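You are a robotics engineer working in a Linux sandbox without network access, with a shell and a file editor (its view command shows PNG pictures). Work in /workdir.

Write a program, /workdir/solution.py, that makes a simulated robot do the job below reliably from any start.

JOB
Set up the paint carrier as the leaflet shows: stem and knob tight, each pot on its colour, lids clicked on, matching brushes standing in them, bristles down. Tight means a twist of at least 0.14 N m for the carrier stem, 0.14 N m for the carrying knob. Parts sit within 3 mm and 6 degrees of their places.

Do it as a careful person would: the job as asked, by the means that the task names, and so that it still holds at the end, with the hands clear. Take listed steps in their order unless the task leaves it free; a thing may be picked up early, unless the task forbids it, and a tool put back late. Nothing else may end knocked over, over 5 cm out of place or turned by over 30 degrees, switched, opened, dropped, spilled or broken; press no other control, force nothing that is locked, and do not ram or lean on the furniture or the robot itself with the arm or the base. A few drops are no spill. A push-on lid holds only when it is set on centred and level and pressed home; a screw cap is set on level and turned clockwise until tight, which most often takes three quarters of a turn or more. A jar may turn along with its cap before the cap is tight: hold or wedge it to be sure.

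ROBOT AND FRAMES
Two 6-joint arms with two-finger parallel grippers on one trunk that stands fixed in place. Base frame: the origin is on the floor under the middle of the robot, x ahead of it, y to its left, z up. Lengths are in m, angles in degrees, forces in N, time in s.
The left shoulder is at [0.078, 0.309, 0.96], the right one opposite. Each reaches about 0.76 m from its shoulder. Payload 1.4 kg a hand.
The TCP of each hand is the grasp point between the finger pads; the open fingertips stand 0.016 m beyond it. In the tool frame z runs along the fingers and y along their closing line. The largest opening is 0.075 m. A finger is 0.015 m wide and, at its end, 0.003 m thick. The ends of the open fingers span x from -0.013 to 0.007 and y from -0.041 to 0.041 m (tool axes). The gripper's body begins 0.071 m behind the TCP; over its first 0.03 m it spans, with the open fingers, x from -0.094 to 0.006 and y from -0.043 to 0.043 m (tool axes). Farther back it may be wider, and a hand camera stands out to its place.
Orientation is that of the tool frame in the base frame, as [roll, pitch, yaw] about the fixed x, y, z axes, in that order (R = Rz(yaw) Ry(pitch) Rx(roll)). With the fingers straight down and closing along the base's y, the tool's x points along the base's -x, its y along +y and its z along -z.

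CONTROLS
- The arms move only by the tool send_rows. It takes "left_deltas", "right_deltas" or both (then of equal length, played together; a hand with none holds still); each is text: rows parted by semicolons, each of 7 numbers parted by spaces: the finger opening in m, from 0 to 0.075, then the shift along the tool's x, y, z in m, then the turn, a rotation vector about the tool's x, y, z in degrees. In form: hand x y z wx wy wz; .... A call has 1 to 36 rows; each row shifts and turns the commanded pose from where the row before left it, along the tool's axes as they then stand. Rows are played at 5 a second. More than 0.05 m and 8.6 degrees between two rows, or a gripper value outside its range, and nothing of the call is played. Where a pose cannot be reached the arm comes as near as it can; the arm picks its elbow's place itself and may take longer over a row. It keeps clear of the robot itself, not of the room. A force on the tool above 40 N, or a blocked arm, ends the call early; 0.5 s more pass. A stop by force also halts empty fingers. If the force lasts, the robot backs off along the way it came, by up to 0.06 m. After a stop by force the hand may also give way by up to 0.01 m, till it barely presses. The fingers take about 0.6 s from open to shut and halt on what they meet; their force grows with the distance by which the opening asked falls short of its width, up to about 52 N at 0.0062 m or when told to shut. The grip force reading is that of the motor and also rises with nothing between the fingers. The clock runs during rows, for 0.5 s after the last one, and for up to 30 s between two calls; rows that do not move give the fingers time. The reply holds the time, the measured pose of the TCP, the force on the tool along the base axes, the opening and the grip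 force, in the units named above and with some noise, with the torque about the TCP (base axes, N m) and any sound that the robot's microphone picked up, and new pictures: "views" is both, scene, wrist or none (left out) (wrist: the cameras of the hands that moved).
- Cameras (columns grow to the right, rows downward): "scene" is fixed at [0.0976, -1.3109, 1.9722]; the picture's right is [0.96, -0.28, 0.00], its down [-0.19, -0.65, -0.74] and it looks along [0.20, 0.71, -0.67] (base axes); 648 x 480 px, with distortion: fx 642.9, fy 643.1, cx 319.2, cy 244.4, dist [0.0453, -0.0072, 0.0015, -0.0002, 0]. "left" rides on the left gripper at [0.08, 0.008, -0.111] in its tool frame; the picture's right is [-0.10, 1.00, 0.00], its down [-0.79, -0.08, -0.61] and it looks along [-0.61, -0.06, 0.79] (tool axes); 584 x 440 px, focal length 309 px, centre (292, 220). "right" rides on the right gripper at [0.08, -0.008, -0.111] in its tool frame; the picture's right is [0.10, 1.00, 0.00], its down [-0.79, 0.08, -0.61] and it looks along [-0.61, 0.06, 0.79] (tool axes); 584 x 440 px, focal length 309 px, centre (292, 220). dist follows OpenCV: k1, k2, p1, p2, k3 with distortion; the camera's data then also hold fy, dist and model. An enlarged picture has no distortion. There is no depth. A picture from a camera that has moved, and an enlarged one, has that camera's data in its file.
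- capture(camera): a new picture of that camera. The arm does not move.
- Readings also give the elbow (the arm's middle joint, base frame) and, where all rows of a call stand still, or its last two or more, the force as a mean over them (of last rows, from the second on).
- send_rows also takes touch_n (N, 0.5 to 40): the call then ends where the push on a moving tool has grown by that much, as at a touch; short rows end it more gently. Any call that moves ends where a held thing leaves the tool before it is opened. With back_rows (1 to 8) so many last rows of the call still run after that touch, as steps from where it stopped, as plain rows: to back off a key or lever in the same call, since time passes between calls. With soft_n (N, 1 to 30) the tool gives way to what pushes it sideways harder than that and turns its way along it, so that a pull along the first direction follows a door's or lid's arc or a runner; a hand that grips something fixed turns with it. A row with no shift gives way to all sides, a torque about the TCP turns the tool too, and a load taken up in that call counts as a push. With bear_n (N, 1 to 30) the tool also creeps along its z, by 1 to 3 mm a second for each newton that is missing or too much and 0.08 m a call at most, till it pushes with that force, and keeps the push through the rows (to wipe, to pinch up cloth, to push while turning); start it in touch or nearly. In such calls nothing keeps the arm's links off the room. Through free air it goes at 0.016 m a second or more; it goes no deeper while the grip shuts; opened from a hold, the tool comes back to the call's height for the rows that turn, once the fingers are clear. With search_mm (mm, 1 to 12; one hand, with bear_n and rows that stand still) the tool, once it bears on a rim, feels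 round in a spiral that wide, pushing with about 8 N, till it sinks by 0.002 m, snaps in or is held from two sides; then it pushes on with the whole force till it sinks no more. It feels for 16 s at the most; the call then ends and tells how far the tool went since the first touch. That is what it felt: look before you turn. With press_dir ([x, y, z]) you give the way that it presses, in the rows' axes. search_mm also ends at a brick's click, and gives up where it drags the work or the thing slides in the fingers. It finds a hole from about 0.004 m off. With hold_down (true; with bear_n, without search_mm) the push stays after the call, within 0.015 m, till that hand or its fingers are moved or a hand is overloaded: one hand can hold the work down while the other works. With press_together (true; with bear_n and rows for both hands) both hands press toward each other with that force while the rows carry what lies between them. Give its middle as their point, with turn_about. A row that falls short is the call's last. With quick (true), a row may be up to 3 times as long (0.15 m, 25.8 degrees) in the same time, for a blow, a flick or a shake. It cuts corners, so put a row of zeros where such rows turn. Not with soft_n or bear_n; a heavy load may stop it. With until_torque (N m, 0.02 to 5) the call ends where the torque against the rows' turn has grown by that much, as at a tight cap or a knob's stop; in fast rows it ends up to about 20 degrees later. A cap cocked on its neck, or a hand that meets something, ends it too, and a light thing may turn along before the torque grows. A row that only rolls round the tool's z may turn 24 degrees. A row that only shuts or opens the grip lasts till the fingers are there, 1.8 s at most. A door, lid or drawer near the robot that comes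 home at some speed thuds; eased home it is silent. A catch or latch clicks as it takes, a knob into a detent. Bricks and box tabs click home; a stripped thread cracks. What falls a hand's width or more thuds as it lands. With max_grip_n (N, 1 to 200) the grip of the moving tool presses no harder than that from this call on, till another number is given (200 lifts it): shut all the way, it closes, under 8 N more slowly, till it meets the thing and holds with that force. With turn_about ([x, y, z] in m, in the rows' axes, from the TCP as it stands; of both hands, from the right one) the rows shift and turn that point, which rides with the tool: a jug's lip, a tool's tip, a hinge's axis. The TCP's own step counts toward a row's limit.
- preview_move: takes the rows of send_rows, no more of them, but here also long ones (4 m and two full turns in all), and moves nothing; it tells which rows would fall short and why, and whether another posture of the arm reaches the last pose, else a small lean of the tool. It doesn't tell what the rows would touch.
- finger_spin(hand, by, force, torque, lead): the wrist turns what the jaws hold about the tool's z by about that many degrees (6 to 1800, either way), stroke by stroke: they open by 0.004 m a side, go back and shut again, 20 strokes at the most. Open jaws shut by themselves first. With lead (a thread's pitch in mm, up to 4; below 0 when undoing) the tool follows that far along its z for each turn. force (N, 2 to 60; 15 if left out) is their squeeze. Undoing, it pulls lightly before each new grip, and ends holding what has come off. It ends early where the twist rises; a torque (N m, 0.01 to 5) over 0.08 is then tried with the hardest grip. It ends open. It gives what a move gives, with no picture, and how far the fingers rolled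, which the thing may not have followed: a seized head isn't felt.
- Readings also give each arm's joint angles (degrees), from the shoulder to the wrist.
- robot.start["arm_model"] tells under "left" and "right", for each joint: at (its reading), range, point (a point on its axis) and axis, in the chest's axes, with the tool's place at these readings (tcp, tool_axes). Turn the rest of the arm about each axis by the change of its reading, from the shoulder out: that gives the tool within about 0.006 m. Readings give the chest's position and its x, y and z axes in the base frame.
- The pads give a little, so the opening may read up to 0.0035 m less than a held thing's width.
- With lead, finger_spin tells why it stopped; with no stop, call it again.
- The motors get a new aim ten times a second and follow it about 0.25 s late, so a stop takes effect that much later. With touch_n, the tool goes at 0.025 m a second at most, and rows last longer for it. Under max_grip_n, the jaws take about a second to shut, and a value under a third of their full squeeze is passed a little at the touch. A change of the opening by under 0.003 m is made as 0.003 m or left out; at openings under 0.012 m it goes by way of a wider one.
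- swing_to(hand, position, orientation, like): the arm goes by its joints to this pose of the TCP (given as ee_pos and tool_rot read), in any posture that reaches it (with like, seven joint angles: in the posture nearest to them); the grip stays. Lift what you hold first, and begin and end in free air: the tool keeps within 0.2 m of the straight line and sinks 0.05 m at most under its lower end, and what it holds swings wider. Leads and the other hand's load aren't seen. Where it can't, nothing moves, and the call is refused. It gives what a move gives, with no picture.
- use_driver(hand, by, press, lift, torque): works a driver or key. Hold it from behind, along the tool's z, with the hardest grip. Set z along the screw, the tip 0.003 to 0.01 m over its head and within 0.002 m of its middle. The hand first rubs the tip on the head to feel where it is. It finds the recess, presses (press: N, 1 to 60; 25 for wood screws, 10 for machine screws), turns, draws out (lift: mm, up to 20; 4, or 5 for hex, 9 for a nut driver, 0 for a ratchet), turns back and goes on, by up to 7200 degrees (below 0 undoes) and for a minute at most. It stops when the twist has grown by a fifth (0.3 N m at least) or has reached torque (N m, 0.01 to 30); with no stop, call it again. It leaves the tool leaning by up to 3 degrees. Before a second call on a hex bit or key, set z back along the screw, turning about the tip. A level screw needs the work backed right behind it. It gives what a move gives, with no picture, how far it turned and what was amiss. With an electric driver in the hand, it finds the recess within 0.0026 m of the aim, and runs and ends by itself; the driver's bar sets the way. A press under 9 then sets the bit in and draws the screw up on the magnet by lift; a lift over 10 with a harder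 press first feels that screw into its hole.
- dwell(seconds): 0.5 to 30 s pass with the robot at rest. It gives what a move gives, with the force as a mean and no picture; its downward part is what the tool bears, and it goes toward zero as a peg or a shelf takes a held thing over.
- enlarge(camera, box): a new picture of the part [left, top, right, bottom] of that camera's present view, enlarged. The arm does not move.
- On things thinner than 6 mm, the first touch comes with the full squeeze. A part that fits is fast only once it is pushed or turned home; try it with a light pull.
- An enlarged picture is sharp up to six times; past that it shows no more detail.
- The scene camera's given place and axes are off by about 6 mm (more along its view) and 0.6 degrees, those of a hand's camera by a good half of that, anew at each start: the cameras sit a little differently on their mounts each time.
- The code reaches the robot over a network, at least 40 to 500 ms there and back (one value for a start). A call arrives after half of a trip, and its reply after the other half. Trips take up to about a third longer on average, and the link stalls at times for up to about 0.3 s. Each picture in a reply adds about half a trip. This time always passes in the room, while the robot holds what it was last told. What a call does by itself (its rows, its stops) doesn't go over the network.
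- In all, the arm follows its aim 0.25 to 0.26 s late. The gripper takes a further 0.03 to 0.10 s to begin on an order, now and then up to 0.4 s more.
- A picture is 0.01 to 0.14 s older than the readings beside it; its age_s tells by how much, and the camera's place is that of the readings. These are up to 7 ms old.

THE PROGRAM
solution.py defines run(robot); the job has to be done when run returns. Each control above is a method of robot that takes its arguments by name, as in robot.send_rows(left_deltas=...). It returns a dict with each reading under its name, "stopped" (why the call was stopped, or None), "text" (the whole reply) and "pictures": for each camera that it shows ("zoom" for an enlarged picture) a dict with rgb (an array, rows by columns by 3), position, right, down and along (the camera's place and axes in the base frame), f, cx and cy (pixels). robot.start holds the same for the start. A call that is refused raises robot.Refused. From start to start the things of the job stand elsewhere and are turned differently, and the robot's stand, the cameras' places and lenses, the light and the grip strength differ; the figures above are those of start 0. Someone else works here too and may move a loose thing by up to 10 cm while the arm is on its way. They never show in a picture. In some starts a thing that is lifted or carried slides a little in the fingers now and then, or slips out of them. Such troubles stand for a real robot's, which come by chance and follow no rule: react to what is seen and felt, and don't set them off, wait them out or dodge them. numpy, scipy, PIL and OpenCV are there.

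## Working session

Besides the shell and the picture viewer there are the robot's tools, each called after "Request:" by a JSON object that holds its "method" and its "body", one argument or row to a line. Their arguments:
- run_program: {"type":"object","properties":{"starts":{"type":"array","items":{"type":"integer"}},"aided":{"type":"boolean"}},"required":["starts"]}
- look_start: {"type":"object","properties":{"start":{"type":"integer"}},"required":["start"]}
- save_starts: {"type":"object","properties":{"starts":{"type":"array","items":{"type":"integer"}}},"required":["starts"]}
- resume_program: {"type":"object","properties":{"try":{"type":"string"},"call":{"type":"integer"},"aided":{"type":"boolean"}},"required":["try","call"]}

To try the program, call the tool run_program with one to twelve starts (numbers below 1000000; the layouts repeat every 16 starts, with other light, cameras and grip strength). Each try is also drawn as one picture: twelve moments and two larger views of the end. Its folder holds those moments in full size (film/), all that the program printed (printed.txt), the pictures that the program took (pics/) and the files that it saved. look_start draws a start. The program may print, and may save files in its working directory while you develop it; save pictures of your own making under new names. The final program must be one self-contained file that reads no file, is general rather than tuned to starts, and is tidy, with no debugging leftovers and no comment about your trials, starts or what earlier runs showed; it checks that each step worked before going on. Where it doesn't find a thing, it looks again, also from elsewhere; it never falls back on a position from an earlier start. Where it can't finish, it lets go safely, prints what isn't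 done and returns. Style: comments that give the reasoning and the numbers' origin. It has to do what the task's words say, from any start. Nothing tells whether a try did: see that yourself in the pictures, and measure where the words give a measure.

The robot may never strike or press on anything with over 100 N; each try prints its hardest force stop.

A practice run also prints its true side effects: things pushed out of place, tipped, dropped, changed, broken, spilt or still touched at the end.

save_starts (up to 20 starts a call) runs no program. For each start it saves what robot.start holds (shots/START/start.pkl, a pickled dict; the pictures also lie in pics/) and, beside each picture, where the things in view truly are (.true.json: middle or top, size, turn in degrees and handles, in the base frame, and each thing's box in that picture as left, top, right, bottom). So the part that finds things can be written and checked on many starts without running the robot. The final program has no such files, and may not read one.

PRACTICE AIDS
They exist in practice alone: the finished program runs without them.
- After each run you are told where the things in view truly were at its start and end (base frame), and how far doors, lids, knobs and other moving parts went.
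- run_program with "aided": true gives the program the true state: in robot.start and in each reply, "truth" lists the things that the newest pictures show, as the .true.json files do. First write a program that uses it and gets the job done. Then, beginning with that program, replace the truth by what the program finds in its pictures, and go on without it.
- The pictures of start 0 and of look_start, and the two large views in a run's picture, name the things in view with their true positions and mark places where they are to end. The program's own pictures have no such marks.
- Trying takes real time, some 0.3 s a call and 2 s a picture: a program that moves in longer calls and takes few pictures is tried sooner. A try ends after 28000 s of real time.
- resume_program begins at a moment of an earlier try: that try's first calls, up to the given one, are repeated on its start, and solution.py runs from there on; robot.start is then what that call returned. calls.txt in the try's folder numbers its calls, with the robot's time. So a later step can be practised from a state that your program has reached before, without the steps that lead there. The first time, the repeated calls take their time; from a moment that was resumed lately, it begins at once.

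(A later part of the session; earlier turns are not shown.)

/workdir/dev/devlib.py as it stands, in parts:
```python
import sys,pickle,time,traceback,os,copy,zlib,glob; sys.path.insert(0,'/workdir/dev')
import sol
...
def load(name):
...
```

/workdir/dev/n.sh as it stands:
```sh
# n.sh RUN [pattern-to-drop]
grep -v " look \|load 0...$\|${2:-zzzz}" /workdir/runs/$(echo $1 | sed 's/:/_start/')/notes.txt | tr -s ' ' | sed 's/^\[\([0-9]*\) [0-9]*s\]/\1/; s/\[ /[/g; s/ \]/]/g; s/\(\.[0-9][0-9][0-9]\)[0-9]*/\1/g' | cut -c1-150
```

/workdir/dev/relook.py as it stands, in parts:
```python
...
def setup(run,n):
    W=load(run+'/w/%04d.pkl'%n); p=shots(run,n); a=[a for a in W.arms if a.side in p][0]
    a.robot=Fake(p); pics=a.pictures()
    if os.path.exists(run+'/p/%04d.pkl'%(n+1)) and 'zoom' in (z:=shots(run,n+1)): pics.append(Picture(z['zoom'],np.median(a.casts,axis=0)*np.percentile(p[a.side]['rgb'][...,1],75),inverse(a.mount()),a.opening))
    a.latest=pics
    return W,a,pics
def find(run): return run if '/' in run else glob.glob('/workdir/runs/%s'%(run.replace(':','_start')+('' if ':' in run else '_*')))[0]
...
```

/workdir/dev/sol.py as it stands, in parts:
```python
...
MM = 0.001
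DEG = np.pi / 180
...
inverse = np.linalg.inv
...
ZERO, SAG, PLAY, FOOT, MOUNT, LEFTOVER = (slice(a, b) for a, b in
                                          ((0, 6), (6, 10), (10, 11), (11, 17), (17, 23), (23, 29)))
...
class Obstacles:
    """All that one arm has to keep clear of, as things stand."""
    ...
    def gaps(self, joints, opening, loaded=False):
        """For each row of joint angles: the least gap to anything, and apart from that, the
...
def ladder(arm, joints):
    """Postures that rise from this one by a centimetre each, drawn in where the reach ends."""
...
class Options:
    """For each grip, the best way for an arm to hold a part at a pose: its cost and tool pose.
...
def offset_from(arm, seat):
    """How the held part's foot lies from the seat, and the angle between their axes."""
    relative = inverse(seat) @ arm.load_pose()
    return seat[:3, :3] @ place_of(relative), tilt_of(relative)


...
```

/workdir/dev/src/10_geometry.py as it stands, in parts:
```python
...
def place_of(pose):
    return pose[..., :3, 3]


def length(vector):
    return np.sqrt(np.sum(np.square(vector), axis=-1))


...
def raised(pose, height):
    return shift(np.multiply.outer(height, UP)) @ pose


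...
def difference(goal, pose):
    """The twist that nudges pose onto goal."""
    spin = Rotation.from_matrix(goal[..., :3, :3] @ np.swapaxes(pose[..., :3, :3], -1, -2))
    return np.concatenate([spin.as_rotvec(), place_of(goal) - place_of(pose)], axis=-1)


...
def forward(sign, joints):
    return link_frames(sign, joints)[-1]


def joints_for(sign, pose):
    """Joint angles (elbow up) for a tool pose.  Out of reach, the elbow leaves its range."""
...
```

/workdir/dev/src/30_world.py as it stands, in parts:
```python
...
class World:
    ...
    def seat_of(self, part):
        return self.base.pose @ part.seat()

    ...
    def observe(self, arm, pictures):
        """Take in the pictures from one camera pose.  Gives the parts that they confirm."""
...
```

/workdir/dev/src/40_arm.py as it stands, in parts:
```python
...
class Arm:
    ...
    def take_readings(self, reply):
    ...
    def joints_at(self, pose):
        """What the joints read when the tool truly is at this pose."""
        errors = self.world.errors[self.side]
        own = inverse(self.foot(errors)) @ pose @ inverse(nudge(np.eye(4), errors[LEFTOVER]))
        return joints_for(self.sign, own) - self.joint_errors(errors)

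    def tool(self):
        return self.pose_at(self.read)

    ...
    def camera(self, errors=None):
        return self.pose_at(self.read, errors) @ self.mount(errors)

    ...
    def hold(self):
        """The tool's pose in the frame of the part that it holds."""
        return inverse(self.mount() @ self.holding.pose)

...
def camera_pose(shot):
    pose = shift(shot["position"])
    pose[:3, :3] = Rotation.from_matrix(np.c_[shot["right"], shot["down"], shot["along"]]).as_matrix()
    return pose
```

View /workdir/runs/025_start8/film.png

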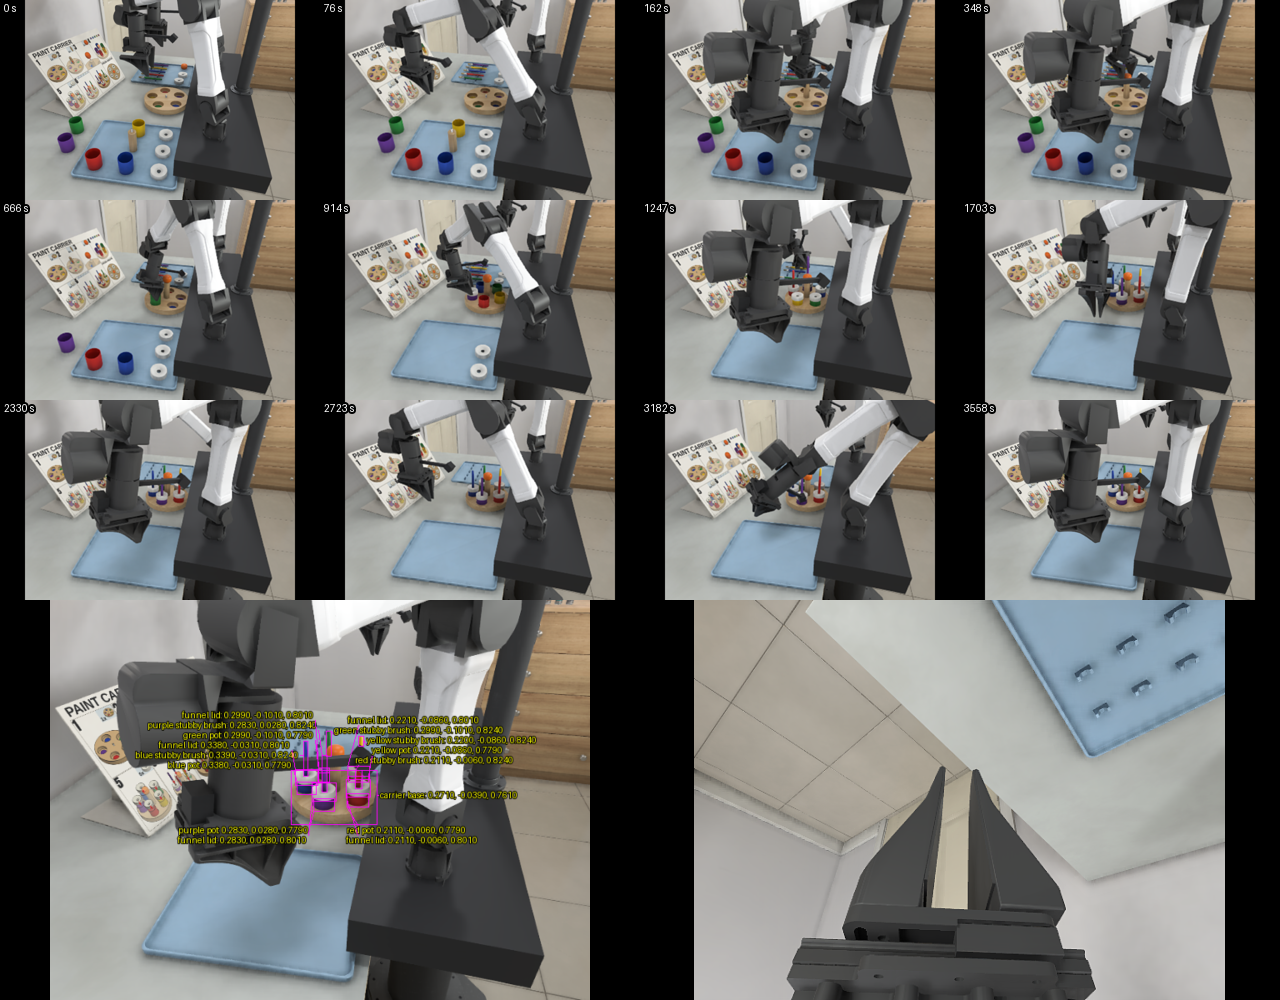

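```bash
cd /workdir; ls runs/025_start8; tail -5 runs/025_start8/printed.txt | cut -c1-300; for s in 0 4 7 8 13 14; do echo == $s; grep -m1 "not seen in place" runs/025_start$s/notes.txt | cut -c1-30; tail -1 runs/025_start$s/notes.txt;  sh dev/n.sh 025:$s | grep "MOVE\|SETBACK" | grep -v "nowhere" | sed 's/MOVE //; s/ turn 0.0 None//' | tr '\n' ';'; echo; done
```

```text
calls.txt
film
film.png
log.pkl
notes.txt
p
pics
printed.txt
s
solution.py
w
Setback: the red pot is nowhere to be seen
Setback: the red pot is nowhere to be seen
Setback: the red pot is nowhere to be seen
Setback: the red pot is nowhere to be seen
Not done: red pot, yellow pot, green pot, blue pot, purple pot
== 0
[1014 1539s] SETBACK not seen 
[2005 3595s] END real 3020
67 0.1 stem left None lean 20;172 0.1 knob right None lean 10;326 2.5 red pot left 0 lean 25;357 2.4 yellow pot left 1 lean 0;392 5.1 purple pot left 4 lean 45;462 5.5 green pot left 2 lean -15;513 5.9 blue pot left 3 lean 0 turn 119.999 None;528 2.2 blue pot left 3 lean 0;581 1.4 lid right 0 lean 10;618 1.7 lid left 1 lean 10;668 1.9 lid right 4 lean 20;709 1.4 lid left 2 lean 10;761 1.4 lid right 3 lean 10;807 3.3 red brush right 0 lean -62;837 2.9 purple brush right 4 lean -62;865 3.4 green brush right 2 lean -62;913 2.7 blue brush right 3 lean -62;945 5.8 yellow brush right 1 lean -46;1014 SETBACK not seen in place: red pot, yellow pot, green pot, blue pot, purple pot;
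== 4
[1054 2004s] SETBACK not seen 
[2045 4410s] END real 3521
113 0.0 stem left None lean 10;213 5.3 knob right None lean -25;350 1.8 purple pot left 4 lean 15;390 2.3 red pot left 0 lean 0;427 2.5 green pot left 2 lean 0;456 2.6 yellow pot left 1 lean 0;522 3.3 blue pot left 3 lean 15;534 SETBACK no clear way for the left arm;547 6.5 blue pot left 3 lean 15;557 SETBACK no clear way for the left arm;570 7.2 blue pot right 3 lean 55;611 1.6 lid left 4 lean 10;664 1.8 lid right 3 lean 10;708 2.5 lid left 0 lean 0;741 1.5 lid right 2 lean 10;787 2.5 lid left 1 lean 10;825 2.7 blue brush right 3 lean -62;857 3.9 red brush right 0 lean -54;899 2.4 green brush right 2 lean -62;932 5.7 yellow brush right 1 lean -62 turn 80.0 None;944 2.5 purple brush right 4 lean -62;985 2.2 yellow brush right 1 lean -62;1054 SETBACK not seen in place: red pot, yellow pot, green pot, blue pot, purple pot;
== 7
[1031 1656s] SETBACK not seen 
[2022 3857s] END real 3173
77 1.5 stem left None lean 40;201 0.2 knob right None lean 20;340 2.3 blue pot left 3 lean 25;409 4.6 green pot left 2 lean 45;450 6.0 purple pot left 4 lean 55;485 6.1 red pot left 0 lean 25 turn 119.999 None;498 2.4 red pot left 0 lean 25;547 3.3 yellow pot right 1 lean 35;577 1.8 lid right 2 lean 10;621 2.5 lid left 4 lean 30;672 1.5 lid right 1 lean 10;715 1.9 lid left 0 lean 20;769 5.5 lid right 3 lean 20 turn 160.0 None;782 1.6 lid right 3 lean 20;818 3.0 purple brush right 4 lean -62;852 2.9 yellow brush right 1 lean -62;884 2.7 blue brush right 3 lean -62;916 2.8 green brush right 2 lean -62;966 6.3 red brush right 0 lean -62 turn 40.0 None;979 3.1 red brush right 0 lean -62;1031 SETBACK not seen in place: red pot, yellow pot, green pot, blue pot, purple pot;
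== 8
[962 1542s] SETBACK not seen i
[1953 3558s] END real 2990
57 0.0 stem left None lean 10;143 0.6 knob right None lean 0;284 1.8 yellow pot left 1 lean 15;338 2.2 green pot left 2 lean 15;375 1.9 red pot left 0 lean 0;405 5.4 blue pot left 3 lean 0 turn 59.999 None;419 2.1 blue pot left 3 lean 0;451 5.5 purple pot left 4 lean 15 turn 119.999 None;466 1.9 purple pot left 4 lean 15;500 4.2 lid left 4 lean -12;546 4.8 lid right 2 lean -12;581 2.1 lid right 3 lean 0;626 6.5 lid left 0 lean -25;670 9.9 lid left 1 lean -25 turn 100.0 None;682 6.3 lid left 1 lean -25;724 2.5 red brush right 0 lean -62;755 2.2 purple brush right 4 lean -62;786 5.5 yellow brush right 1 lean -62 turn 59.999 None;799 2.1 yellow brush right 1 lean -62;831 6.2 green brush right 2 lean -62 turn 80.0 None;843 2.7 green brush right 2 lean -62;885 5.9 blue brush right 3 lean -62 turn 59.999 None;897 2.6 blue brush right 3 lean -62;962 SETBACK not seen in place: red pot, yellow pot, green pot, blue pot, purple pot;
== 13
[914 1435s] SETBACK not seen i
[1905 3444s] END real 2825
67 0.0 stem left None lean 10;166 0.0 knob right None lean 10;310 SETBACK the right arm could not reach a pose;335 1.8 blue pot left 3 lean 15;369 2.4 purple pot left 4 lean 0;409 2.4 yellow pot left 1 lean 0;450 2.5 red pot left 0 lean 25;479 5.6 green pot left 2 lean 0 turn 100.0 None;492 2.0 green pot left 2 lean 0;531 1.8 lid right 4 lean 10;573 2.2 lid left 0 lean 0;610 2.0 lid right 3 lean 0;653 1.6 lid left 1 lean 10;687 1.6 lid right 2 lean 20;723 2.8 purple brush right 4 lean -62;755 4.3 red brush right 0 lean -54;792 2.6 blue brush right 3 lean -62;824 3.0 green brush right 2 lean -62;856 5.3 yellow brush right 1 lean -46;914 SETBACK not seen in place: red pot, yellow pot, green pot, blue pot, purple pot;
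== 14
[1008 1544s] SETBACK not seen 
[1999 3638s] END real 3034
69 0.1 stem right None lean 20;153 0.0 knob right None lean 10;279 SETBACK the base is not seen where it was;309 2.2 yellow pot right 1 lean 0;345 2.4 purple pot left 4 lean 25;374 4.5 blue pot left 3 lean 45;406 4.0 green pot right 2 lean 15;451 5.6 red pot left 0 lean 25 turn 40.0 None;463 2.4 red pot left 0 lean 25;492 1.4 lid right 3 lean 10;532 2.1 lid right 2 lean 0;564 1.4 lid right 4 lean 10;602 1.4 lid right 1 lean 10;635 1.5 lid left 0 lean 10;680 3.4 green brush right 2 lean -62;716 2.6 purple brush right 4 lean -62;753 SETBACK the purple brush does not come to rest over its place;768 3.1 yellow brush right 1 lean -62;804 5.2 red brush right 0 lean -46;843 SETBACK the red brush does not come to rest over its place;860 4.4 blue brush right 3 lean -46;865 SETBACK the blue brush is not seen between the fingers;866 7.1 blue brush right 3 lean -54;911 6.4 purple brush left 4 lean -75;945 8.3 red brush left 0 lean -75 turn 40.0 None;958 5.1 red brush left 0 lean -75;1008 SETBACK not seen in place: red pot, yellow pot, green pot, blue pot, purple pot;
```

```bash
cd /workdir; for s in 0 4 7 8 13 14; do echo == $s; sh dev/n.sh 025:$s | grep "stroke\|swing\|SETBACK\|MOVE.* pot" | sed '/MOVE/,$d' | awk '/swing/{printf "\n%s %s a%s l%s t%s: ",$1,$3,$4,$5,$6} /stroke/{printf "%s:%.2f ",$3,$7} /SETBACK/{printf "SB "}'; echo; done
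```

```text
== 0

117 right a160.0 l10.000 t0.2: 114:0.04 114:0.04 114:0.06 114:0.06 114:0.08 114:0.04 114:0.38 113:0.45 
212 right a160.0 l10.000 t0.21: 111:0.07 111:0.05 111:0.06 111:0.06 111:0.06 111:0.10 111:0.05 111:0.06 111:0.04 111:0.06 111:0.06 111:0.04 111:0.05 111:0.20 108:0.00 108:0.26 
== 4

160 right a160.0 l10.000 t0.21: 91:0.06 91:0.08 91:0.05 91:0.03 91:0.02 91:0.07 91:0.31 91:0.40 
248 right a160.0 l10.000 t0.2: 92:0.07 92:0.07 92:0.04 92:0.07 92:0.06 92:0.04 92:0.02 92:0.04 92:0.03 92:0.07 92:0.04 92:0.01 92:0.04 92:0.43 89:0.33 
== 7

145 right a160.0 l10.000 t0.19: -69:0.02 -69:0.05 -69:0.05 -69:0.05 -69:0.05 -69:0.06 -69:0.45 -69:0.36 
237 right a150.0 l20.0 t0.21: -73:0.05 -73:0.05 -73:0.10 -73:0.07 -73:0.08 -73:0.04 -73:0.07 -73:0.07 -73:0.06 -73:0.04 -73:0.05 -73:0.07 -73:0.06 -73:0.02 -73:0.49 -74:0.48 
== 8

92 right a160.0 l10.000 t0.25: -74:0.02 -75:0.04 -75:0.06 -75:0.08 -75:0.07 -75:0.03 -75:0.38 -79:0.42 
179 right a160.0 l10.000 t0.22: -81:0.03 -81:0.06 -81:0.03 -81:0.05 -81:0.03 -81:0.02 -81:0.09 -81:0.10 -81:0.09 -81:0.04 -81:0.03 -81:0.05 -81:0.00 -81:0.61 -89:0.56 
== 13

117 right a160.0 l10.000 t0.23: 176:0.00 176:0.08 176:0.08 176:0.05 176:0.03 176:0.04 176:0.38 175:0.36 
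222 right a160.0 l10.000 t0.2: 175:0.07 175:0.07 175:0.04 175:0.04 175:0.09 175:0.03 175:0.08 175:0.03 175:0.03 175:0.06 175:0.07 175:0.04 175:0.04 175:0.60 SB 
319 right a160.0 l10.000 t0.22: 170:0.00 166:0.43 
== 14

103 right a160.0 l10.000 t0.18: -167:0.07 -167:0.05 -167:0.03 -167:0.05 -167:0.00 -167:0.07 -167:0.32 -167:0.46 
188 right a160.0 l10.000 t0.22: -167:0.04 -167:0.08 -167:0.05 -167:0.05 -167:0.06 -167:0.05 -167:0.07 -167:0.03 -167:0.05 -167:0.03 -167:0.02 -167:0.06 -167:0.02 -167:0.22 SB 
289 right a160.0 l10.000 t0.19: -173:0.00 -175:0.33 
```

```bash
cd /workdir; sh dev/n.sh 025:13 | awk '$1>=296 && $1<=336'; grep -n "^31[01]" runs/025_start13/calls.txt | cut -c1-100; sh dev/n.sh 025:14 | awk '$1>=268 && $1<=309'
```

```text
296 stroke 175 [-1.1 -0.7 6.2] 0.04 [-0.48 1.13 -2.44]
302 stroke 175 [-2.8 -1.9 3.4] 0.04 [-0.76 1.47 -0.98]
309 stroke 175 [-1.3 -3.6 3.6] 0.6 [-1.4 1.14 -5.38]
310 ! {'right hand out of reach, approached as far as the arm can': "row 1 (row 1: the arm can't take that pose from this posture; short by 0.0 m and 
310 SETBACK the right arm could not reach a pose
319 swing right 160.0 10.000 0.22
324 ! {'stopped': 'stopped in row 17 (right hand): the held thing left the tool; the commanded pose is now the measured one'}
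324 stroke 170 [-2.2 -2.1 -0.5] inf [19.74 12.66 -1.78]
333 stroke 166 [-0.9 -0.6 5.1] 0.43 [0.96 0.01 -2.59]
335 gauge knob [-0.43 0.34 -0.61] 0.3 0.96
335 MOVE 1.8 blue pot left 3 lean 15 turn 0.0 None
310:310 594.1 s send_rows
311:311 596.2 s send_rows
270 stroke -167 [-2.7 -0.8 3.7] 0.02 [-1.25 0.56 -2.13]
276 stroke -167 [-1. -3.7 4.6] 0.22 [1.27 -4.14 -5.09]
279 SETBACK the base is not seen where it was
289 swing right 160.0 10.000 0.19
295 ! {'stopped': 'stopped in row 14 (right hand): the held thing left the tool; the commanded pose is now the measured one'}
295 stroke -173 [0.1 0.7 0.1] inf [20.34 9. -0.33]
307 stroke -175 [1.7 -3.6 5.7] 0.33 [3.84 -5.98 -0.96]
309 gauge knob [-0.39 0.3 -0.73] 0.5 0.94
309 MOVE 2.2 yellow pot right 1 lean 0 turn 0.0 None
```

```bash
cd /workdir; cat > /tmp/c.py <<'EOF'
import pickle,glob,collections
for f in sorted(glob.glob('runs/*/log.pkl')):
    try: L=pickle.load(open(f,'rb'))
    except Exception: continue
    u=[(i,l[1]['until_torque'],l[1].get('bear_n'),str(l[2].get('stopped'))[:70],l[2].get('right_torque')) for i,l in enumerate(L) if 'until_torque' in l[1]]
    h=collections.Counter(str(l[2].get('heard')) for l in L if l[2].get('heard'))
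    if u or h: print(f[5:-8],len(u),[x for x in u if x[3]!='None'][:4],dict(h) if len(h)<4 else list(h)[:6])
EOF
python3 /tmp/c.py | cut -c1-900; grep "^\[310 " runs/025_start13/notes.txt
```

```text
014_start6 8 [] {}
015_start6 15 [(143, 0.22, 5, 'stopped in row 17 (right hand): the torque grew by the amount asked; t', [-0.03, 0.02, -0.12]), (149, 0.22, 5, 'stopped in row 3 (right hand): the torque grew by the amount asked; th', [-0.02, 0.02, -0.21])] {}
017_start6 0 [] {'snap': 1}
021_start4 0 [] {'snap': 5}
025_start0 0 [] {'snap': 5}
025_start13 0 [] {'snap': 5}
025_start14 0 [] {'snap': 5}
025_start4 0 [] {'snap': 5}
025_start7 0 [] {'snap': 5}
025_start8 0 [] {'snap': 5}
[310 594s]    ! {'right hand out of reach, approached as far as the arm can': "row 1 (row 1: the arm can't take that pose from this posture; short by 0.0 m and 3.0 degrees)"}
[310 594s] SETBACK the right arm could not reach a pose
```

```bash
cd /workdir; grep "^\[27[6-9] " runs/025_start14/notes.txt; sh dev/n.sh 025:14 | awk '$1>=716 && $1<=768 || $1>=804 && $1<=866'; grep " look " runs/025_start14/notes.txt | awk '$4>=716 && $4<=755 || $4>=860 && $4<=866' | cut -d']' -f2| tr '\n' ';'
```

```text
[276 549s] stroke -167 [-1.  -3.7  4.6] 0.22 [ 1.27 -4.14 -5.09]
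[279 556s] look 279 right 0.52 seen 3    ['base']
[279 556s] SETBACK the base is not seen where it was
716 gauge green brush [0.12 0.02 -1.] 0.5 0.68
716 MOVE 2.6 purple brush right 4 lean -62 turn 0.0 None
727 load 0.86 [-0.02 0.26 -0.04 1.44 2.16 -0.31]
727 held [-0.18 -0.01 -0.19 -1.36 1.57 -1.44] 0.01
735 line_up [1.57 1.5 56.09] 0.2
740 line_up [2.07 1.59 56.87] 0.4
745 line_up [1.77 1.2 57.66] 0.3
748 line_up [1.42 1.06 57.49] 0.2
753 line_up [1.4 1.5 56.98] 0.3
753 SETBACK the purple brush does not come to rest over its place
761 lower [0.07 -0.27 3.21] [-1.52 -2. 0.5] 0.65
762 lower [-0.22 -0.73 1.48] [-0.24 0.02 0.95] 0.65
763 lower [-0.03 -0.76 -0.71] [-2.11 -2.91 3.18] 0.65
764 lower [-0.52 -1.07 -1.29] [-0.78 -0.28 6.82] 0.65
768 MOVE 3.1 yellow brush right 1 lean -62 turn 0.0 None
804 gauge yellow brush [0.16 0.17 1.64] 2.9 0.63
804 MOVE 5.2 red brush right 0 lean -46 turn 0.0 None
815 load 0.69 [0.07 0.24 -0.07 1.46 0.45 -0.16]
815 held [-0.14 0.08 -0.2 -0.12 1.47 -0.4] 0.009
824 line_up [1.67 2.07 56.19] 0.2
827 line_up [1.21 0.78 55.81] 0.2
831 line_up [1.81 1.45 56.92] 0.4
836 line_up [2.1 2.83 57.01] 0.4
843 line_up [1.26 1.65 55.45] 0.2
843 SETBACK the red brush does not come to rest over its place
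851 lower [-0.38 1.2 3.77] [0.32 1.22 0.12] -0.03
852 lower [-1.07 -1.13 -2.67] [1.77 4.41 -0.56] -0.03
853 lower [-0.1 -1.07 -2.11] [0.82 2.68 0.58] -0.03
854 lower [0.45 -1.02 -2.28] [-1.3 -2.87 1.68] -0.03
855 lower [0.46 -1.05 -2.67] [-0.54 0.74 2.85] -0.03
856 lower [1.44 -0.66 -2.37] [-2.59 -4.88 4.19] -0.03
860 MOVE 4.4 blue brush right 3 lean -46 turn 0.0 None
865 SETBACK the blue brush is not seen between the fingers
866 MOVE 7.1 blue brush right 3 lean -54 turn 0.0 None
 look 716 right 0.20 seen 1 base   ; look 719 right 0.24 seen 4    ; look 722 right 0.14 seen 4    ; look 726 right 0.19 seen 4    ; look 729 right 0.34 seen 3 base   ; look 734 right 0.35 seen 3 base   ; look 739 right 0.32 seen 3 base   ; look 744 right 0.33 seen 3 base   ; look 747 right 0.34 seen 3 base   ; look 752 right 0.31 seen 3 base   ; look 862 right 0.14 seen 1    ; look 865 right 0.09 seen 0    ['blue brush';
```

```bash
cd /workdir; python3 dev/relook.py 025:14 279 739 739z 862 865 865l && cat > /tmp/c.py <<'EOF'
import sys; sys.path.insert(0,'/workdir/dev')
from devlib import *
from relook import *
for n in (734,739,744,747,752,823,826,830,835,842):
    W,a,pics=setup(find('025:14'),n); p=a.holding
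    b=offset_from(a,W.seat_of(p))[0]/MM; P=p.pose.copy(); W.observe(a,pics); print(n,b,offset_from(a,W.seat_of(p))[0]/MM,'load',a.camera()[:3,:3]@place_of(p.pose-P)/MM,'left',W.errors[a.side][LEFTOVER]/np.repeat([DEG,MM],3))
EOF
python3 /tmp/c.py
```

```text
279 ['yellow pot', 'lid', 'lid'] miss ['base']
load 0.82
739 ['base', 'red brush', 'purple brush'] miss []
load 0.82
739 ['base', 'red brush', 'purple brush'] miss []
862 ['blue brush'] miss []
865 [] miss ['blue brush']
865 [] miss ['blue brush']
load 0.82
734 [ 1.22  1.59 55.81] [ 1.57  1.5  56.09] load [0.05 0.05 0.  ] left [ 0.1  -0.01  0.05 -0.17 -0.47 -0.07]
load 0.82
739 [ 2.17  1.77 56.8 ] [ 2.07  1.59 56.87] load [ 0.01 -0.01  0.01] left [ 0.06 -0.01  0.03 -0.07 -0.25 -0.01]
load 0.83
744 [ 1.5   1.31 57.56] [ 1.77  1.2  57.66] load [ 0.01 -0.02  0.02] left [ 0.07 -0.    0.05  0.06 -0.25  0.15]
load 0.84
747 [ 1.39  0.86 57.59] [ 1.42  1.06 57.49] load [0.01 0.02 0.01] left [ 0.08 -0.02  0.06 -0.07 -0.29  0.12]
load 0.82
752 [ 1.55  1.48 56.86] [ 1.4   1.5  56.98] load [-0.03 -0.04  0.01] left [ 0.06 -0.01  0.04 -0.05 -0.22 -0.03]
load 0.75
823 [ 1.77  2.08 56.28] [ 1.67  2.07 56.19] load [-0.06 -0.01  0.01] left [-0.14 -0.02  0.12 -0.58 -0.47 -0.3 ]
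load 0.76
826 [ 1.49  0.35 55.79] [ 1.21  0.78 55.81] load [0.01 0.03 0.01] left [-0.13 -0.05  0.12 -0.68 -0.43 -0.51]
load 0.74
830 [ 1.77  1.62 56.92] [ 1.81  1.45 56.92] load [-0.06 -0.12  0.01] left [-0.12 -0.05  0.12 -0.49 -0.36 -0.38]
load 0.73
835 [ 1.99  2.71 57.09] [ 2.1   2.83 57.01] load [0.02 0.01 0.01] left [-0.12 -0.05  0.12 -0.46 -0.41 -0.29]
load 0.74
842 [ 1.08  2.06 55.54] [ 1.26  1.65 55.45] load [-0.02 -0.    0.01] left [-0.14  0.    0.15 -0.28 -0.18 -0.  ]
```

View /workdir/dev/m.png

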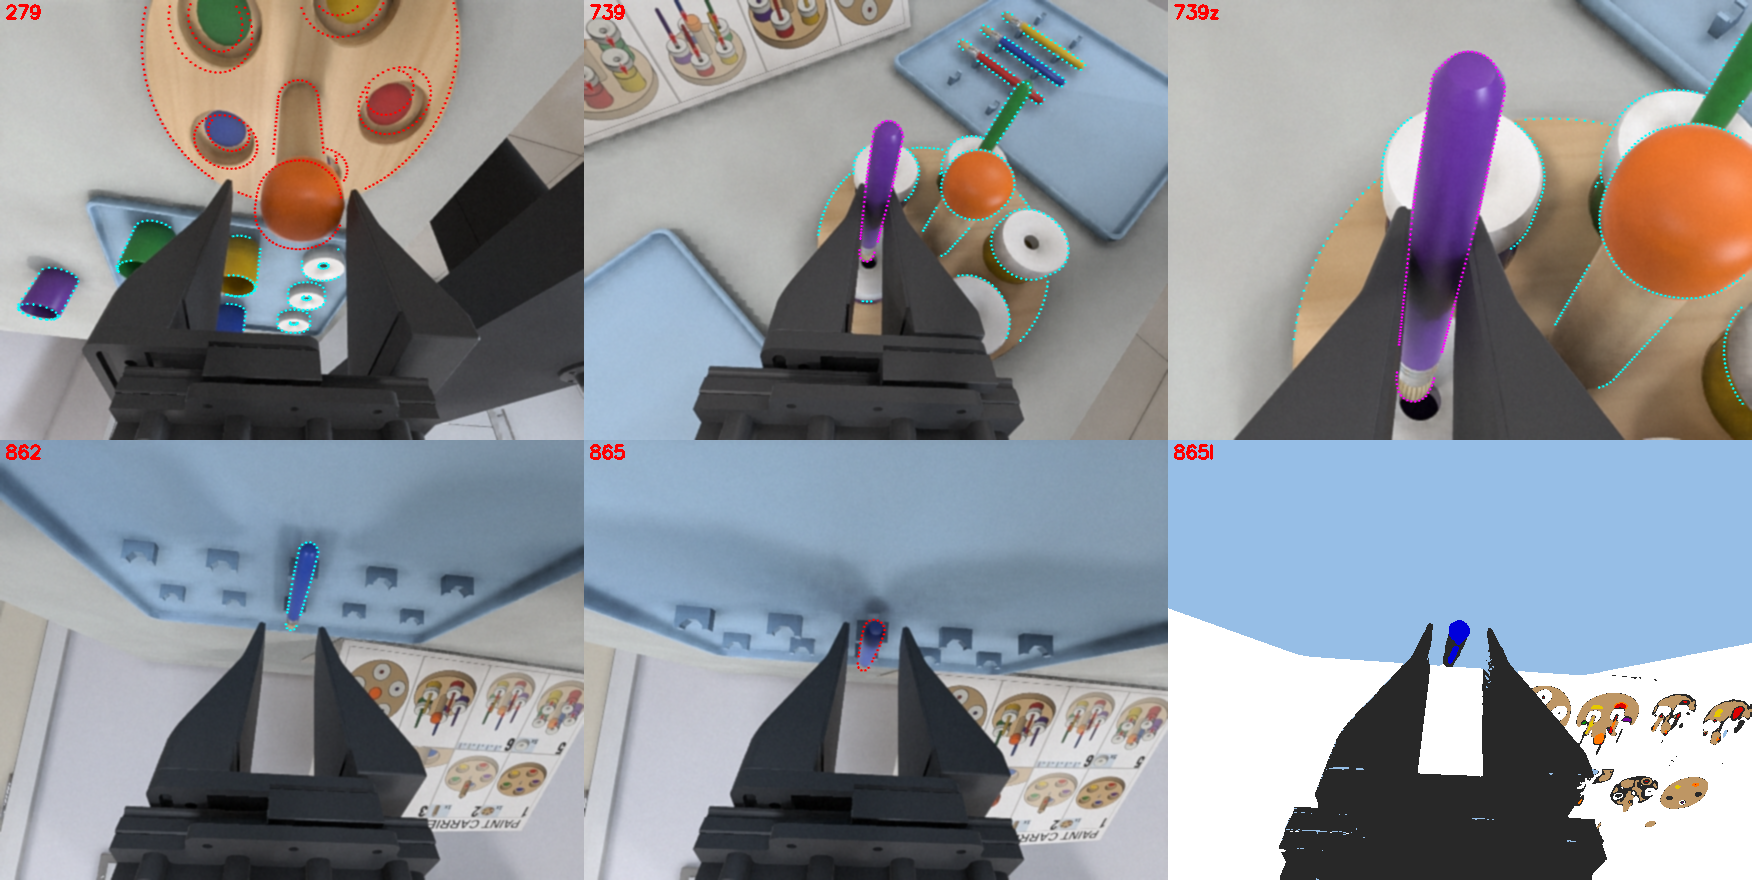

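```bash
cd /workdir; cat > /tmp/c.py <<'EOF'
import sys; sys.path.insert(0,'/workdir/dev')
from devlib import *
from relook import *
run=find('025:14'); L=pickle.load(open(run+'/log.pkl','rb'))
for n in range(730,754):
    k,a,r=L[n]
    if k=='send_rows': print(n,np.array(r['right_ee_pos'])*1e3,r['right_tool_rot'],r['right_joint angles'],np.array(a['right_deltas'].split(';')[0].split(),float)[1:]*[1e3,1e3,1e3,1,1,1])
    elif k=='capture':
        W,a,pics=setup(run,n); T=forward(a.sign,a.read); print(n,'pic',place_of(T)*1e3,a.read/DEG,a.weight,a.slack)
print(L[0][2]['right_ee_pos'],L[0][2]['right_tool_rot'],a.nominal_mount*1e3)
EOF
python3 /tmp/c.py
```

```text
731 [378.2 -99.3 898.1] [-179.0, -60.7, -46.9] [57.7, 42.9, 0.0, 95.6, 63.9, 148.0, -63.5] [-1.91 -0.54  1.9   0.06  0.22  0.09]
732 [379.7 -98.9 898. ] [-178.7, -60.8, -47.1] [57.6, 43.2, 0.0, 95.3, 63.9, 148.2, -63.5] [ 1.21 -1.04  0.21 -0.02  0.07  0.28]
733 [380.1 -98.6 899. ] [-178.4, -61.0, -47.5] [57.6, 43.2, 0.0, 95.0, 64.2, 148.4, -63.2] [ 1.08 -0.24 -0.18 -0.1   0.02  0.21]
734 pic [381.21 -97.3  899.57] [ 57.55  43.33  94.62  64.21 148.43 -63.37] [ 0.    9.65  3.71 -0.57 -0.51  0.  ] [-0.68  1.   -1.    1.    1.    1.  ]
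736 [ 379.6 -100.5  898.1] [-178.1, -60.9, -47.9] [57.5, 43.0, 0.0, 95.7, 63.6, 148.4, -63.3] [ 0.1   1.28  0.18 -0.01 -0.13 -0.02]
737 [ 379.7 -100.3  898.6] [-177.9, -60.9, -48.0] [57.5, 42.9, 0.0, 95.6, 63.6, 148.4, -63.3] [ 0.6  -0.79 -0.82  0.1  -0.12 -0.03]
738 [380.2 -98.9 899.8] [-177.7, -60.9, -48.2] [57.5, 42.9, 0.0, 95.2, 63.9, 148.4, -63.2] [ 0.36 -0.68 -0.68  0.04 -0.11 -0.07]
739 pic [381.42 -97.34 900.35] [ 57.51  43.09  94.74  63.97 148.42 -63.36] [ 0.    9.64  3.72 -0.57 -0.51  0.  ] [-0.46  0.09 -1.    1.    0.36  1.  ]
741 [379.4 -99.6 899.8] [-178.1, -60.9, -47.8] [57.6, 42.8, 0.0, 95.5, 63.9, 148.3, -63.3] [-0.41  1.25  0.21 -0.11 -0.11 -0.19]
742 [379.8 -99.7 899.8] [-177.9, -60.9, -48.0] [57.5, 42.8, 0.0, 95.4, 63.9, 148.3, -63.3] [-0.3  -0.6  -0.22  0.06 -0.14 -0.  ]
743 [379.8 -98.6 900.9] [-177.9, -60.9, -47.9] [57.6, 42.8, 0.0, 95.2, 64.1, 148.3, -63.2] [-0.3  -0.46 -0.27  0.03 -0.13 -0.05]
744 pic [380.74 -97.   901.15] [ 57.63  43.    94.71  64.27 148.37 -63.32] [ 0.    9.63  3.73 -0.57 -0.51  0.  ] [ 0.36 -1.   -1.    1.   -0.2   0.65]
746 [379.5 -98.5 900.6] [-178.3, -60.8, -47.5] [57.7, 42.8, 0.0, 95.2, 64.2, 148.2, -63.4] [-0.83  1.09  0.44 -0.07 -0.13 -0.12]
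747 pic [380.5  -97.15 901.01] [ 57.64  42.97  94.77  64.29 148.29 -63.45] [ 0.    9.62  3.73 -0.57 -0.51  0.  ] [ 0.5  -1.    1.    0.81 -1.    0.28]
749 [379.  -99.9 899.5] [-178.8, -60.9, -47.1] [57.6, 42.8, 0.0, 95.5, 64.1, 148.2, -63.4] [-0.73  0.99  0.44 -0.03 -0.11 -0.05]
750 [378.7 -99.5 899.3] [-178.4, -60.7, -47.4] [57.7, 42.7, 0.0, 95.6, 63.9, 148.1, -63.4] [-0.2  -0.83 -0.36  0.12 -0.14  0.15]
751 [379.3 -98.2 900.2] [-177.9, -60.6, -47.8] [57.7, 42.7, 0.0, 95.3, 63.9, 148.1, -63.4] [-0.06 -0.83 -0.3   0.06 -0.04  0.03]
752 pic [380.57 -96.94 900.37] [ 57.63  42.87  94.9   63.91 148.14 -63.59] [ 0.    9.61  3.73 -0.56 -0.51  0.  ] [ 0.87 -1.   -1.   -0.6  -1.   -0.01]Traceback (most recent call last):
  File "/tmp/c.py", line 10, in <module>
    print(L[0][2]['right_ee_pos'],L[0][2]['right_tool_rot'],a.nominal_mount*1e3)
                                                            ^^^^^^^^^^^^^^^
AttributeError: 'dict' object has no attribute 'nominal_mount'
```

```bash
cd /workdir; cat > /tmp/c.py <<'EOF'
import sys; sys.path.insert(0,'/workdir/dev')
from devlib import *
from relook import *
for s in (14,0,8):
    run=find('025:%d'%s); L=pickle.load(open(run+'/log.pkl','rb')); W=load(run+'/s/0000.pkl'); rows=[]
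    for n in range(1,950):
        k,a,r=L[n]
        if k=='capture' and L[n-1][0]=='send_rows' and a['camera']+'_deltas' in L[n-1][1] and L[n-1][1][a['camera']+'_deltas'].count(';')==2:
            arm=[x for x in W.arms if x.side==a['camera']][0]; arm.take_readings(L[n-1][2]); q=arm.read
            p=pickle.load(open(run+'/p/%04d.pkl'%n,'rb'))[arm.side]; q2=joints_for(arm.sign,camera_pose(p)@inverse(arm.nominal_mount))
            rows.append(np.r_[n,arm.sign,place_of(forward(arm.sign,q2)-forward(arm.sign,q))/MM,q/DEG])
    rows=np.array(rows); print(s,len(rows),np.percentile(length(rows[:,2:5]),[10,50,90,100])); print(rows[::max(1,len(rows)//14)].round(1))
print([k for k in L[n-1][2]][:0],[ (k,list(r)) for k,a,r in L if k=='capture'][0])
EOF
python3 /tmp/c.py
```

```text
14 27 [0.43 1.52 1.92 2.05]
[[ 85.   -1.    0.   -0.2  -0.2  22.7  10.3 121.8  27.3  89.2   1.3]
 [334.   -1.   -1.    0.6  -0.1   5.8  22.6 117.9  39.7  89.1  52.1]
 [394.    1.   -0.2  -0.5  -0.3  42.9  50.2  77.9  18.8  57.2 -41.6]
 [436.   -1.   -0.5  -0.2  -0.1  14.9  28.  107.6  30.3  94.1  19.2]
 [439.   -1.   -0.5  -0.3  -0.3  14.9  28.  107.4  30.3  94.1  19.2]
 [513.   -1.    0.4  -0.2  -0.3  20.1  33.9  93.7  43.2  86.8 -13.9]
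 [584.   -1.    0.5  -0.3   0.   31.2  30.8  98.6  41.2  88.4  -3. ]
 [619.   -1.    0.3  -0.2  -0.2  20.4   8.9 129.5  32.2  86.8 -13.4]
 [655.    1.   -0.4   0.    0.2  59.5  59.5  47.4  64.2  95.3  21.8]
 [658.    1.   -0.1   0.1   0.1  59.6  59.4  47.5  64.2  95.3  21.9]
 [703.   -1.   -0.3   1.4   0.7 -18.9  35.9 109.8  59.8  31.   62.5]
 [734.   -1.    1.1   1.3   0.6  57.6  43.2  95.   64.2 148.4 -63.2]
 [739.   -1.    1.2   1.6   0.5  57.5  43.   95.1  64.  148.3 -63.1]
 [744.   -1.    0.9   1.6   0.3  57.6  42.8  95.2  64.2 148.3 -63.2]
 [747.   -1.    1.    1.4   0.4  57.6  42.8  95.2  64.2 148.2 -63.4]
 [752.   -1.    1.3   1.3   0.2  57.7  42.7  95.4  63.9 148.1 -63.5]
 [787.   -1.   -0.3   1.4   0.6 -17.1  30.7 121.2  64.4  35.2  49.4]
 [792.   -1.   -0.4   1.4   0.7 -17.2  30.7 121.2  64.5  35.2  49.2]
 [823.   -1.    1.4   1.3   0.4  63.9  19.8 109.5  68.9 132.1 -63.1]
 [826.   -1.    1.5   1.2   0.6  63.9  19.8 109.7  68.9 132.2 -63. ]
 [830.   -1.    1.4   1.    0.5  63.7  19.2 110.   68.5 132.1 -63.2]
 [835.   -1.    1.2   1.4   0.5  63.7  19.3 109.7  68.6 132.  -63.4]
 [842.   -1.    1.4   1.2   0.4  63.9  19.3 110.1  68.3 132.1 -63.3]
 [884.   -1.   -0.4   1.2   0.7  -4.9  36.5  89.8  68.4  36.9  73.3]
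 [887.   -1.   -0.7   1.1   0.7  -4.9  36.4  90.   68.1  36.8  73.4]
 [894.   -1.   -0.4   1.1   0.6  -4.8  36.2  89.8  68.4  36.7  72.7]
 [933.    1.   -0.7  -0.2  -0.2  30.7  54.2  83.8  21.8  16.  109.9]]
0 39 [0.37 0.82 1.38 1.43]
[[  87.     1.     0.6    0.1    0.1   41.4   50.2   53.8   51.4   88.     7.4]
 [  96.     1.     0.2   -0.2   -0.1   41.7   50.    54.4   51.1   88.1    7.4]
 [ 194.    -1.     0.4    0.2    0.3   33.7   40.3   65.4   57.6   91.2    0.9]
 [ 374.     1.     0.3   -0.7   -0.2   52.3   52.1   64.4   59.5   85.7  -78.3]
 [ 413.     1.     0.2   -0.9    0.    24.9   57.2   60.9   43.4   41.5  -67.7]
 [ 424.     1.     0.5   -1.     0.5   24.9   57.    61.5   42.7   41.5  -67.7]
 [ 448.     1.     0.6   -0.8    0.2   24.7   57.4   60.4   44.3   41.8  -68.5]
 [ 490.     1.     0.3   -0.7    0.2   57.2   66.8   39.6   65.6   99.8 -103.5]
 [ 501.     1.     0.2   -1.     0.2   56.9   66.8   39.9   65.4   99.8 -103.6]
 [ 553.     1.     0.5   -0.4   -0.1   53.8   61.3   47.3   67.    85.3  -66.8]
 [ 564.     1.     0.6   -0.7    0.1   53.7   61.4   46.7   67.4   84.9  -66.8]
 [ 599.    -1.     0.3    0.4    0.2   28.4   60.2   45.5   60.5   90.5   -2. ]
 [ 647.     1.    -0.    -0.1    0.1   32.9   61.8   42.3   68.1   93.9   62.1]
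 [ 728.     1.     0.6   -0.3    0.    41.2   44.2   74.4   48.2   84.3   -8.4]
 [ 744.     1.     0.6   -0.    -0.    41.5   44.3   74.    48.7   84.4   -8.3]
 [ 788.    -1.     0.1    0.4    0.1   35.9   30.9   97.1   38.6   91.7    5.4]
 [ 879.    -1.    -0.4    1.3   -0.3   66.2   49.7   77.6   64.1  149.8  -75.7]
 [ 892.    -1.    -0.2    1.4   -0.3   65.8   52.    76.8   62.3  151.   -75.3]
 [ 902.    -1.    -0.4    1.3   -0.1   66.    52.4   76.3   63.   151.   -75.1]
 [ 934.    -1.    -0.2    1.2   -0.1   62.5   46.    90.    66.7  148.5  -62.7]]
8 26 [0.21 0.49 1.16 1.28]
[[162.   -1.   -0.8  -0.1  -0.1  53.8  30.1  85.3  64.7  89.6  -4.1]
 [310.    1.    0.1   0.1   0.2  50.9  38.7  88.6  38.3  92.8   8.1]
 [318.    1.   -0.1   0.2  -0.   51.1  38.6  89.4  37.5  92.8   8. ]
 [325.    1.    0.1   0.    0.1  51.2  38.6  88.6  38.1  92.8   8. ]
 [356.    1.   -0.    0.2  -0.1  46.5  27.3 107.1  41.8 104.8  73.5]
 [363.    1.    0.    0.2   0.1  46.7  27.2 107.1  41.8 104.8  73.4]
 [393.    1.   -0.    0.2   0.4  60.4  54.6  60.1  65.4  89.9   8. ]
 [440.    1.    0.    0.4   0.1  41.6  31.9 101.6  46.9  90.5  50.7]
 [488.    1.    0.    0.2   0.4  47.5  34.   96.7  37.4  99.4  35. ]
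 [524.    1.   -0.1   0.1   0.   39.1  49.2  69.5  68.8  81.4  46.6]
 [527.    1.   -0.1   0.3   0.   39.2  49.2  69.9  68.9  81.6  46.6]
 [566.   -1.    0.8  -0.6   0.   36.3   9.8 133.   36.1  77.7  97.4]
 [603.   -1.    0.1   0.2  -0.3  37.4  29.1 102.7  48.8  89.3  38.3]
 [608.   -1.   -0.4  -0.   -0.4  37.5  29.2 102.3  49.   89.7  38.2]
 [648.    1.   -0.1   0.    0.3  31.   31.4 107.4  51.4  67.   66.9]
 [700.    1.   -0.3  -0.    0.2  32.6  45.3  84.2  66.9  70.   47.9]
 [743.   -1.    0.7  -0.6  -0.5  17.3  45.3  92.2  67.7  31.1  63.9]
 [774.   -1.    0.8  -0.6  -0.5  10.6  35.8 111.2  67.1  34.3  53. ]
 [819.   -1.    0.9  -0.8  -0.5  18.7  45.4  91.8  66.3  30.6  65.8]
 [865.   -1.    0.6  -0.3  -0.3  16.9  45.6  91.8  68.6  31.   62.6]
 [869.   -1.    0.8  -0.5  -0.1  17.   45.6  91.8  68.6  31.1  62.6]
 [873.   -1.    0.9  -0.8  -0.1  17.   45.4  92.1  68.4  31.   62.7]
 [916.   -1.    0.5  -0.6  -0.5  17.7  45.4  91.7  67.2  31.2  64.6]
 [921.   -1.    1.1  -0.6  -0.1  17.9  45.3  91.9  67.   31.2  64.6]
 [929.   -1.    0.6  -0.5  -0.3  17.8  45.1  92.1  66.6  31.   64.9]
 [932.   -1.    0.8  -0.5  -0.3  17.9  45.1  92.2  66.6  31.   64.8]]
[] ('capture', ['stopped', 'text', 'taken', 'truth'])
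```

```bash
cd /workdir; cat > /tmp/c.py <<'EOF'
import sys; sys.path.insert(0,'/workdir/dev')
from devlib import *
from relook import *
for s in (14,0,8):
  run=find('025:%d'%s); L=pickle.load(open(run+'/log.pkl','rb')); W=load(run+'/s/0000.pkl')
  for arm in W.arms:
    E=[];C=[];K=[]
    for n in range(1,950):
        k,a,r=L[n]
        if k=='capture' and a['camera']==arm.side and L[n-1][0]=='send_rows' and arm.side+'_deltas' in L[n-1][1]:
            arm.take_readings(L[n-1][2]); E.append(forward(arm.sign,arm.read)); C.append(camera_pose(pickle.load(open(run+'/p/%04d.pkl'%n,'rb'))[arm.side])); K.append(L[n-1][1][arm.side+'_deltas'].count(';')+1)
    E=np.array(E);C=np.array(C);K=np.array(K); M=inverse(E)@C
    d=difference(M,arm.nominal_mount)/np.repeat([DEG,MM],3)
    A=np.concatenate([E[:,:3,:3],np.tile(np.eye(3),(len(E),1,1))],axis=2).reshape(-1,6); y=(place_of(C)-place_of(E)).ravel()
    x=np.linalg.lstsq(A,y,rcond=None)[0]; res=(y-A@x).reshape(-1,3)/MM
    y2=difference(C,E@arm.nominal_mount)[:,:3].ravel(); x2=np.linalg.lstsq(A,y2,rcond=None)[0]; res2=(y2-A@x2).reshape(-1,3)/DEG
    print(s,arm.side,len(E),'std',d.std(axis=0),'fit',x/MM,x2/DEG,'\n    res',res[K<=3].std(axis=0),res2[K<=3].std(axis=0),res[K>8].std(axis=0),res2[K>8].std(axis=0),abs(res).max(),abs(res2).max())
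EOF
python3 /tmp/c.py
```

```text
14 right 164 std [0.06 0.08 0.04 0.4  0.52 0.25] fit [  80.42   -7.89 -110.92    0.37    0.69   -0.17] [ 0.12  0.07 -0.    0.11 -0.02 -0.05] 
    res [0.17 0.17 0.14] [0.03 0.02 0.03] [0.14 0.16 0.2 ] [0.03 0.03 0.03] 0.6614158176575652 0.13542251903521157
14 left 53 std [0.06 0.07 0.04 0.32 0.22 0.27] fit [  80.37    7.86 -110.94   -0.25   -0.31    0.44] [ 0.1   0.08 -0.05  0.11 -0.02 -0.08] 
    res [0.15 0.11 0.18] [0.04 0.02 0.03] [0.17 0.16 0.15] [0.03 0.03 0.04] 0.4663588204270597 0.09621467451402907
0 right 113 std [0.05 0.04 0.03 0.48 0.43 0.33] fit [  80.41   -7.84 -110.86   -0.28    0.67   -0.1 ] [ 0.01 -0.04 -0.04 -0.02 -0.   -0.05] 
    res [0.14 0.15 0.13] [0.03 0.03 0.04] [0.16 0.19 0.21] [0.04 0.04 0.04] 0.684588745906281 0.10250026098146867
0 left 91 std [0.03 0.04 0.04 0.26 0.38 0.21] fit [  80.36    7.9  -110.89    0.06   -0.37    0.46] [-0.05  0.04 -0.   -0.01  0.   -0.05] 
    res [0.15 0.17 0.16] [0.03 0.04 0.03] [0.21 0.13 0.14] [0.03 0.03 0.04] 0.8409854869682442 0.17935827249600103
8 right 125 std [0.07 0.05 0.04 0.48 0.52 0.29] fit [  80.4    -7.89 -110.88   -0.16   -0.78   -0.12] [-0.05 -0.07 -0.06 -0.06  0.05 -0.03] 
    res [0.17 0.18 0.16] [0.03 0.02 0.03] [0.18 0.18 0.16] [0.03 0.04 0.04] 0.6696195539294845 0.25361097248216496
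8 left 84 std [0.04 0.05 0.03 0.28 0.2  0.18] fit [  80.42    7.84 -110.87    0.17    0.39    0.55] [-0.07 -0.04 -0.02 -0.05  0.05 -0.03] 
    res [0.13 0.15 0.13] [0.03 0.03 0.03] [0.22 0.17 0.18] [0.04 0.03 0.04] 0.9678238558326092 0.15401908104407677
```

```bash
cd /workdir; sh dev/n.sh 025:4 | awk '$1>=522 && $1<=536'; cat > /tmp/c.py <<'EOF'
import sys; sys.path.insert(0,'/workdir/dev')
from devlib import *
from relook import *
W,a,pics=setup(find('025:4'),533); W.observe(a,pics); p=a.holding
o=Options(a,p,W.seat_of(p),a.hold()[None],True); print(o.round[0].round(1))
g=raised(o.tool[0],.036); q=a.joints_at(g); print(a.aim/DEG,q/DEG,place_of(a.tool()),place_of(g))
ob=Obstacles(a)
for j in (a.aim,q):
    l=ladder(a,j); print(len(l),(np.minimum(*ob.gaps(l,a.opening,True))/MM).round(0))
EOF
python3 /tmp/c.py
```

```text
522 gauge yellow pot [0.24 -0.74 -0.1] 0.7 0.87
522 MOVE 3.3 blue pot left 3 lean 15 turn 0.0 None
534 held [-0.35 -0.07 -0.61 -0.26 0.43 -0.29] 0.046
534 SETBACK no clear way for the left arm
load 0.92
[ inf  inf  inf  inf  inf  inf  inf  inf  inf  inf  inf  inf  inf  inf  inf  inf  inf  4.4  5.6 20.5 22.3 21.5  6.8  4.4  inf  inf  inf  inf  inf  inf  inf  inf  inf  inf  inf  inf]
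[-12.15  14.65 131.36  19.8   89.22   0.72] [ 47.53  70.65  26.6   71.21  79.58 -35.08] [0.35 0.36 0.07] [ 0.42 -0.1   0.09]
21 [16. 26. 36. 46. 56. 66. 73. 78. 78. 78. 78. 78. 78. 78. 78. 78. 78. 78. 78. 78. 78.]
21 [16. 17. 17. 16. 12. 10.  6.  2. -2. -5.  5. 15. 25. 35. 45. 55. 65. 69. 70. 71. 73.]
```

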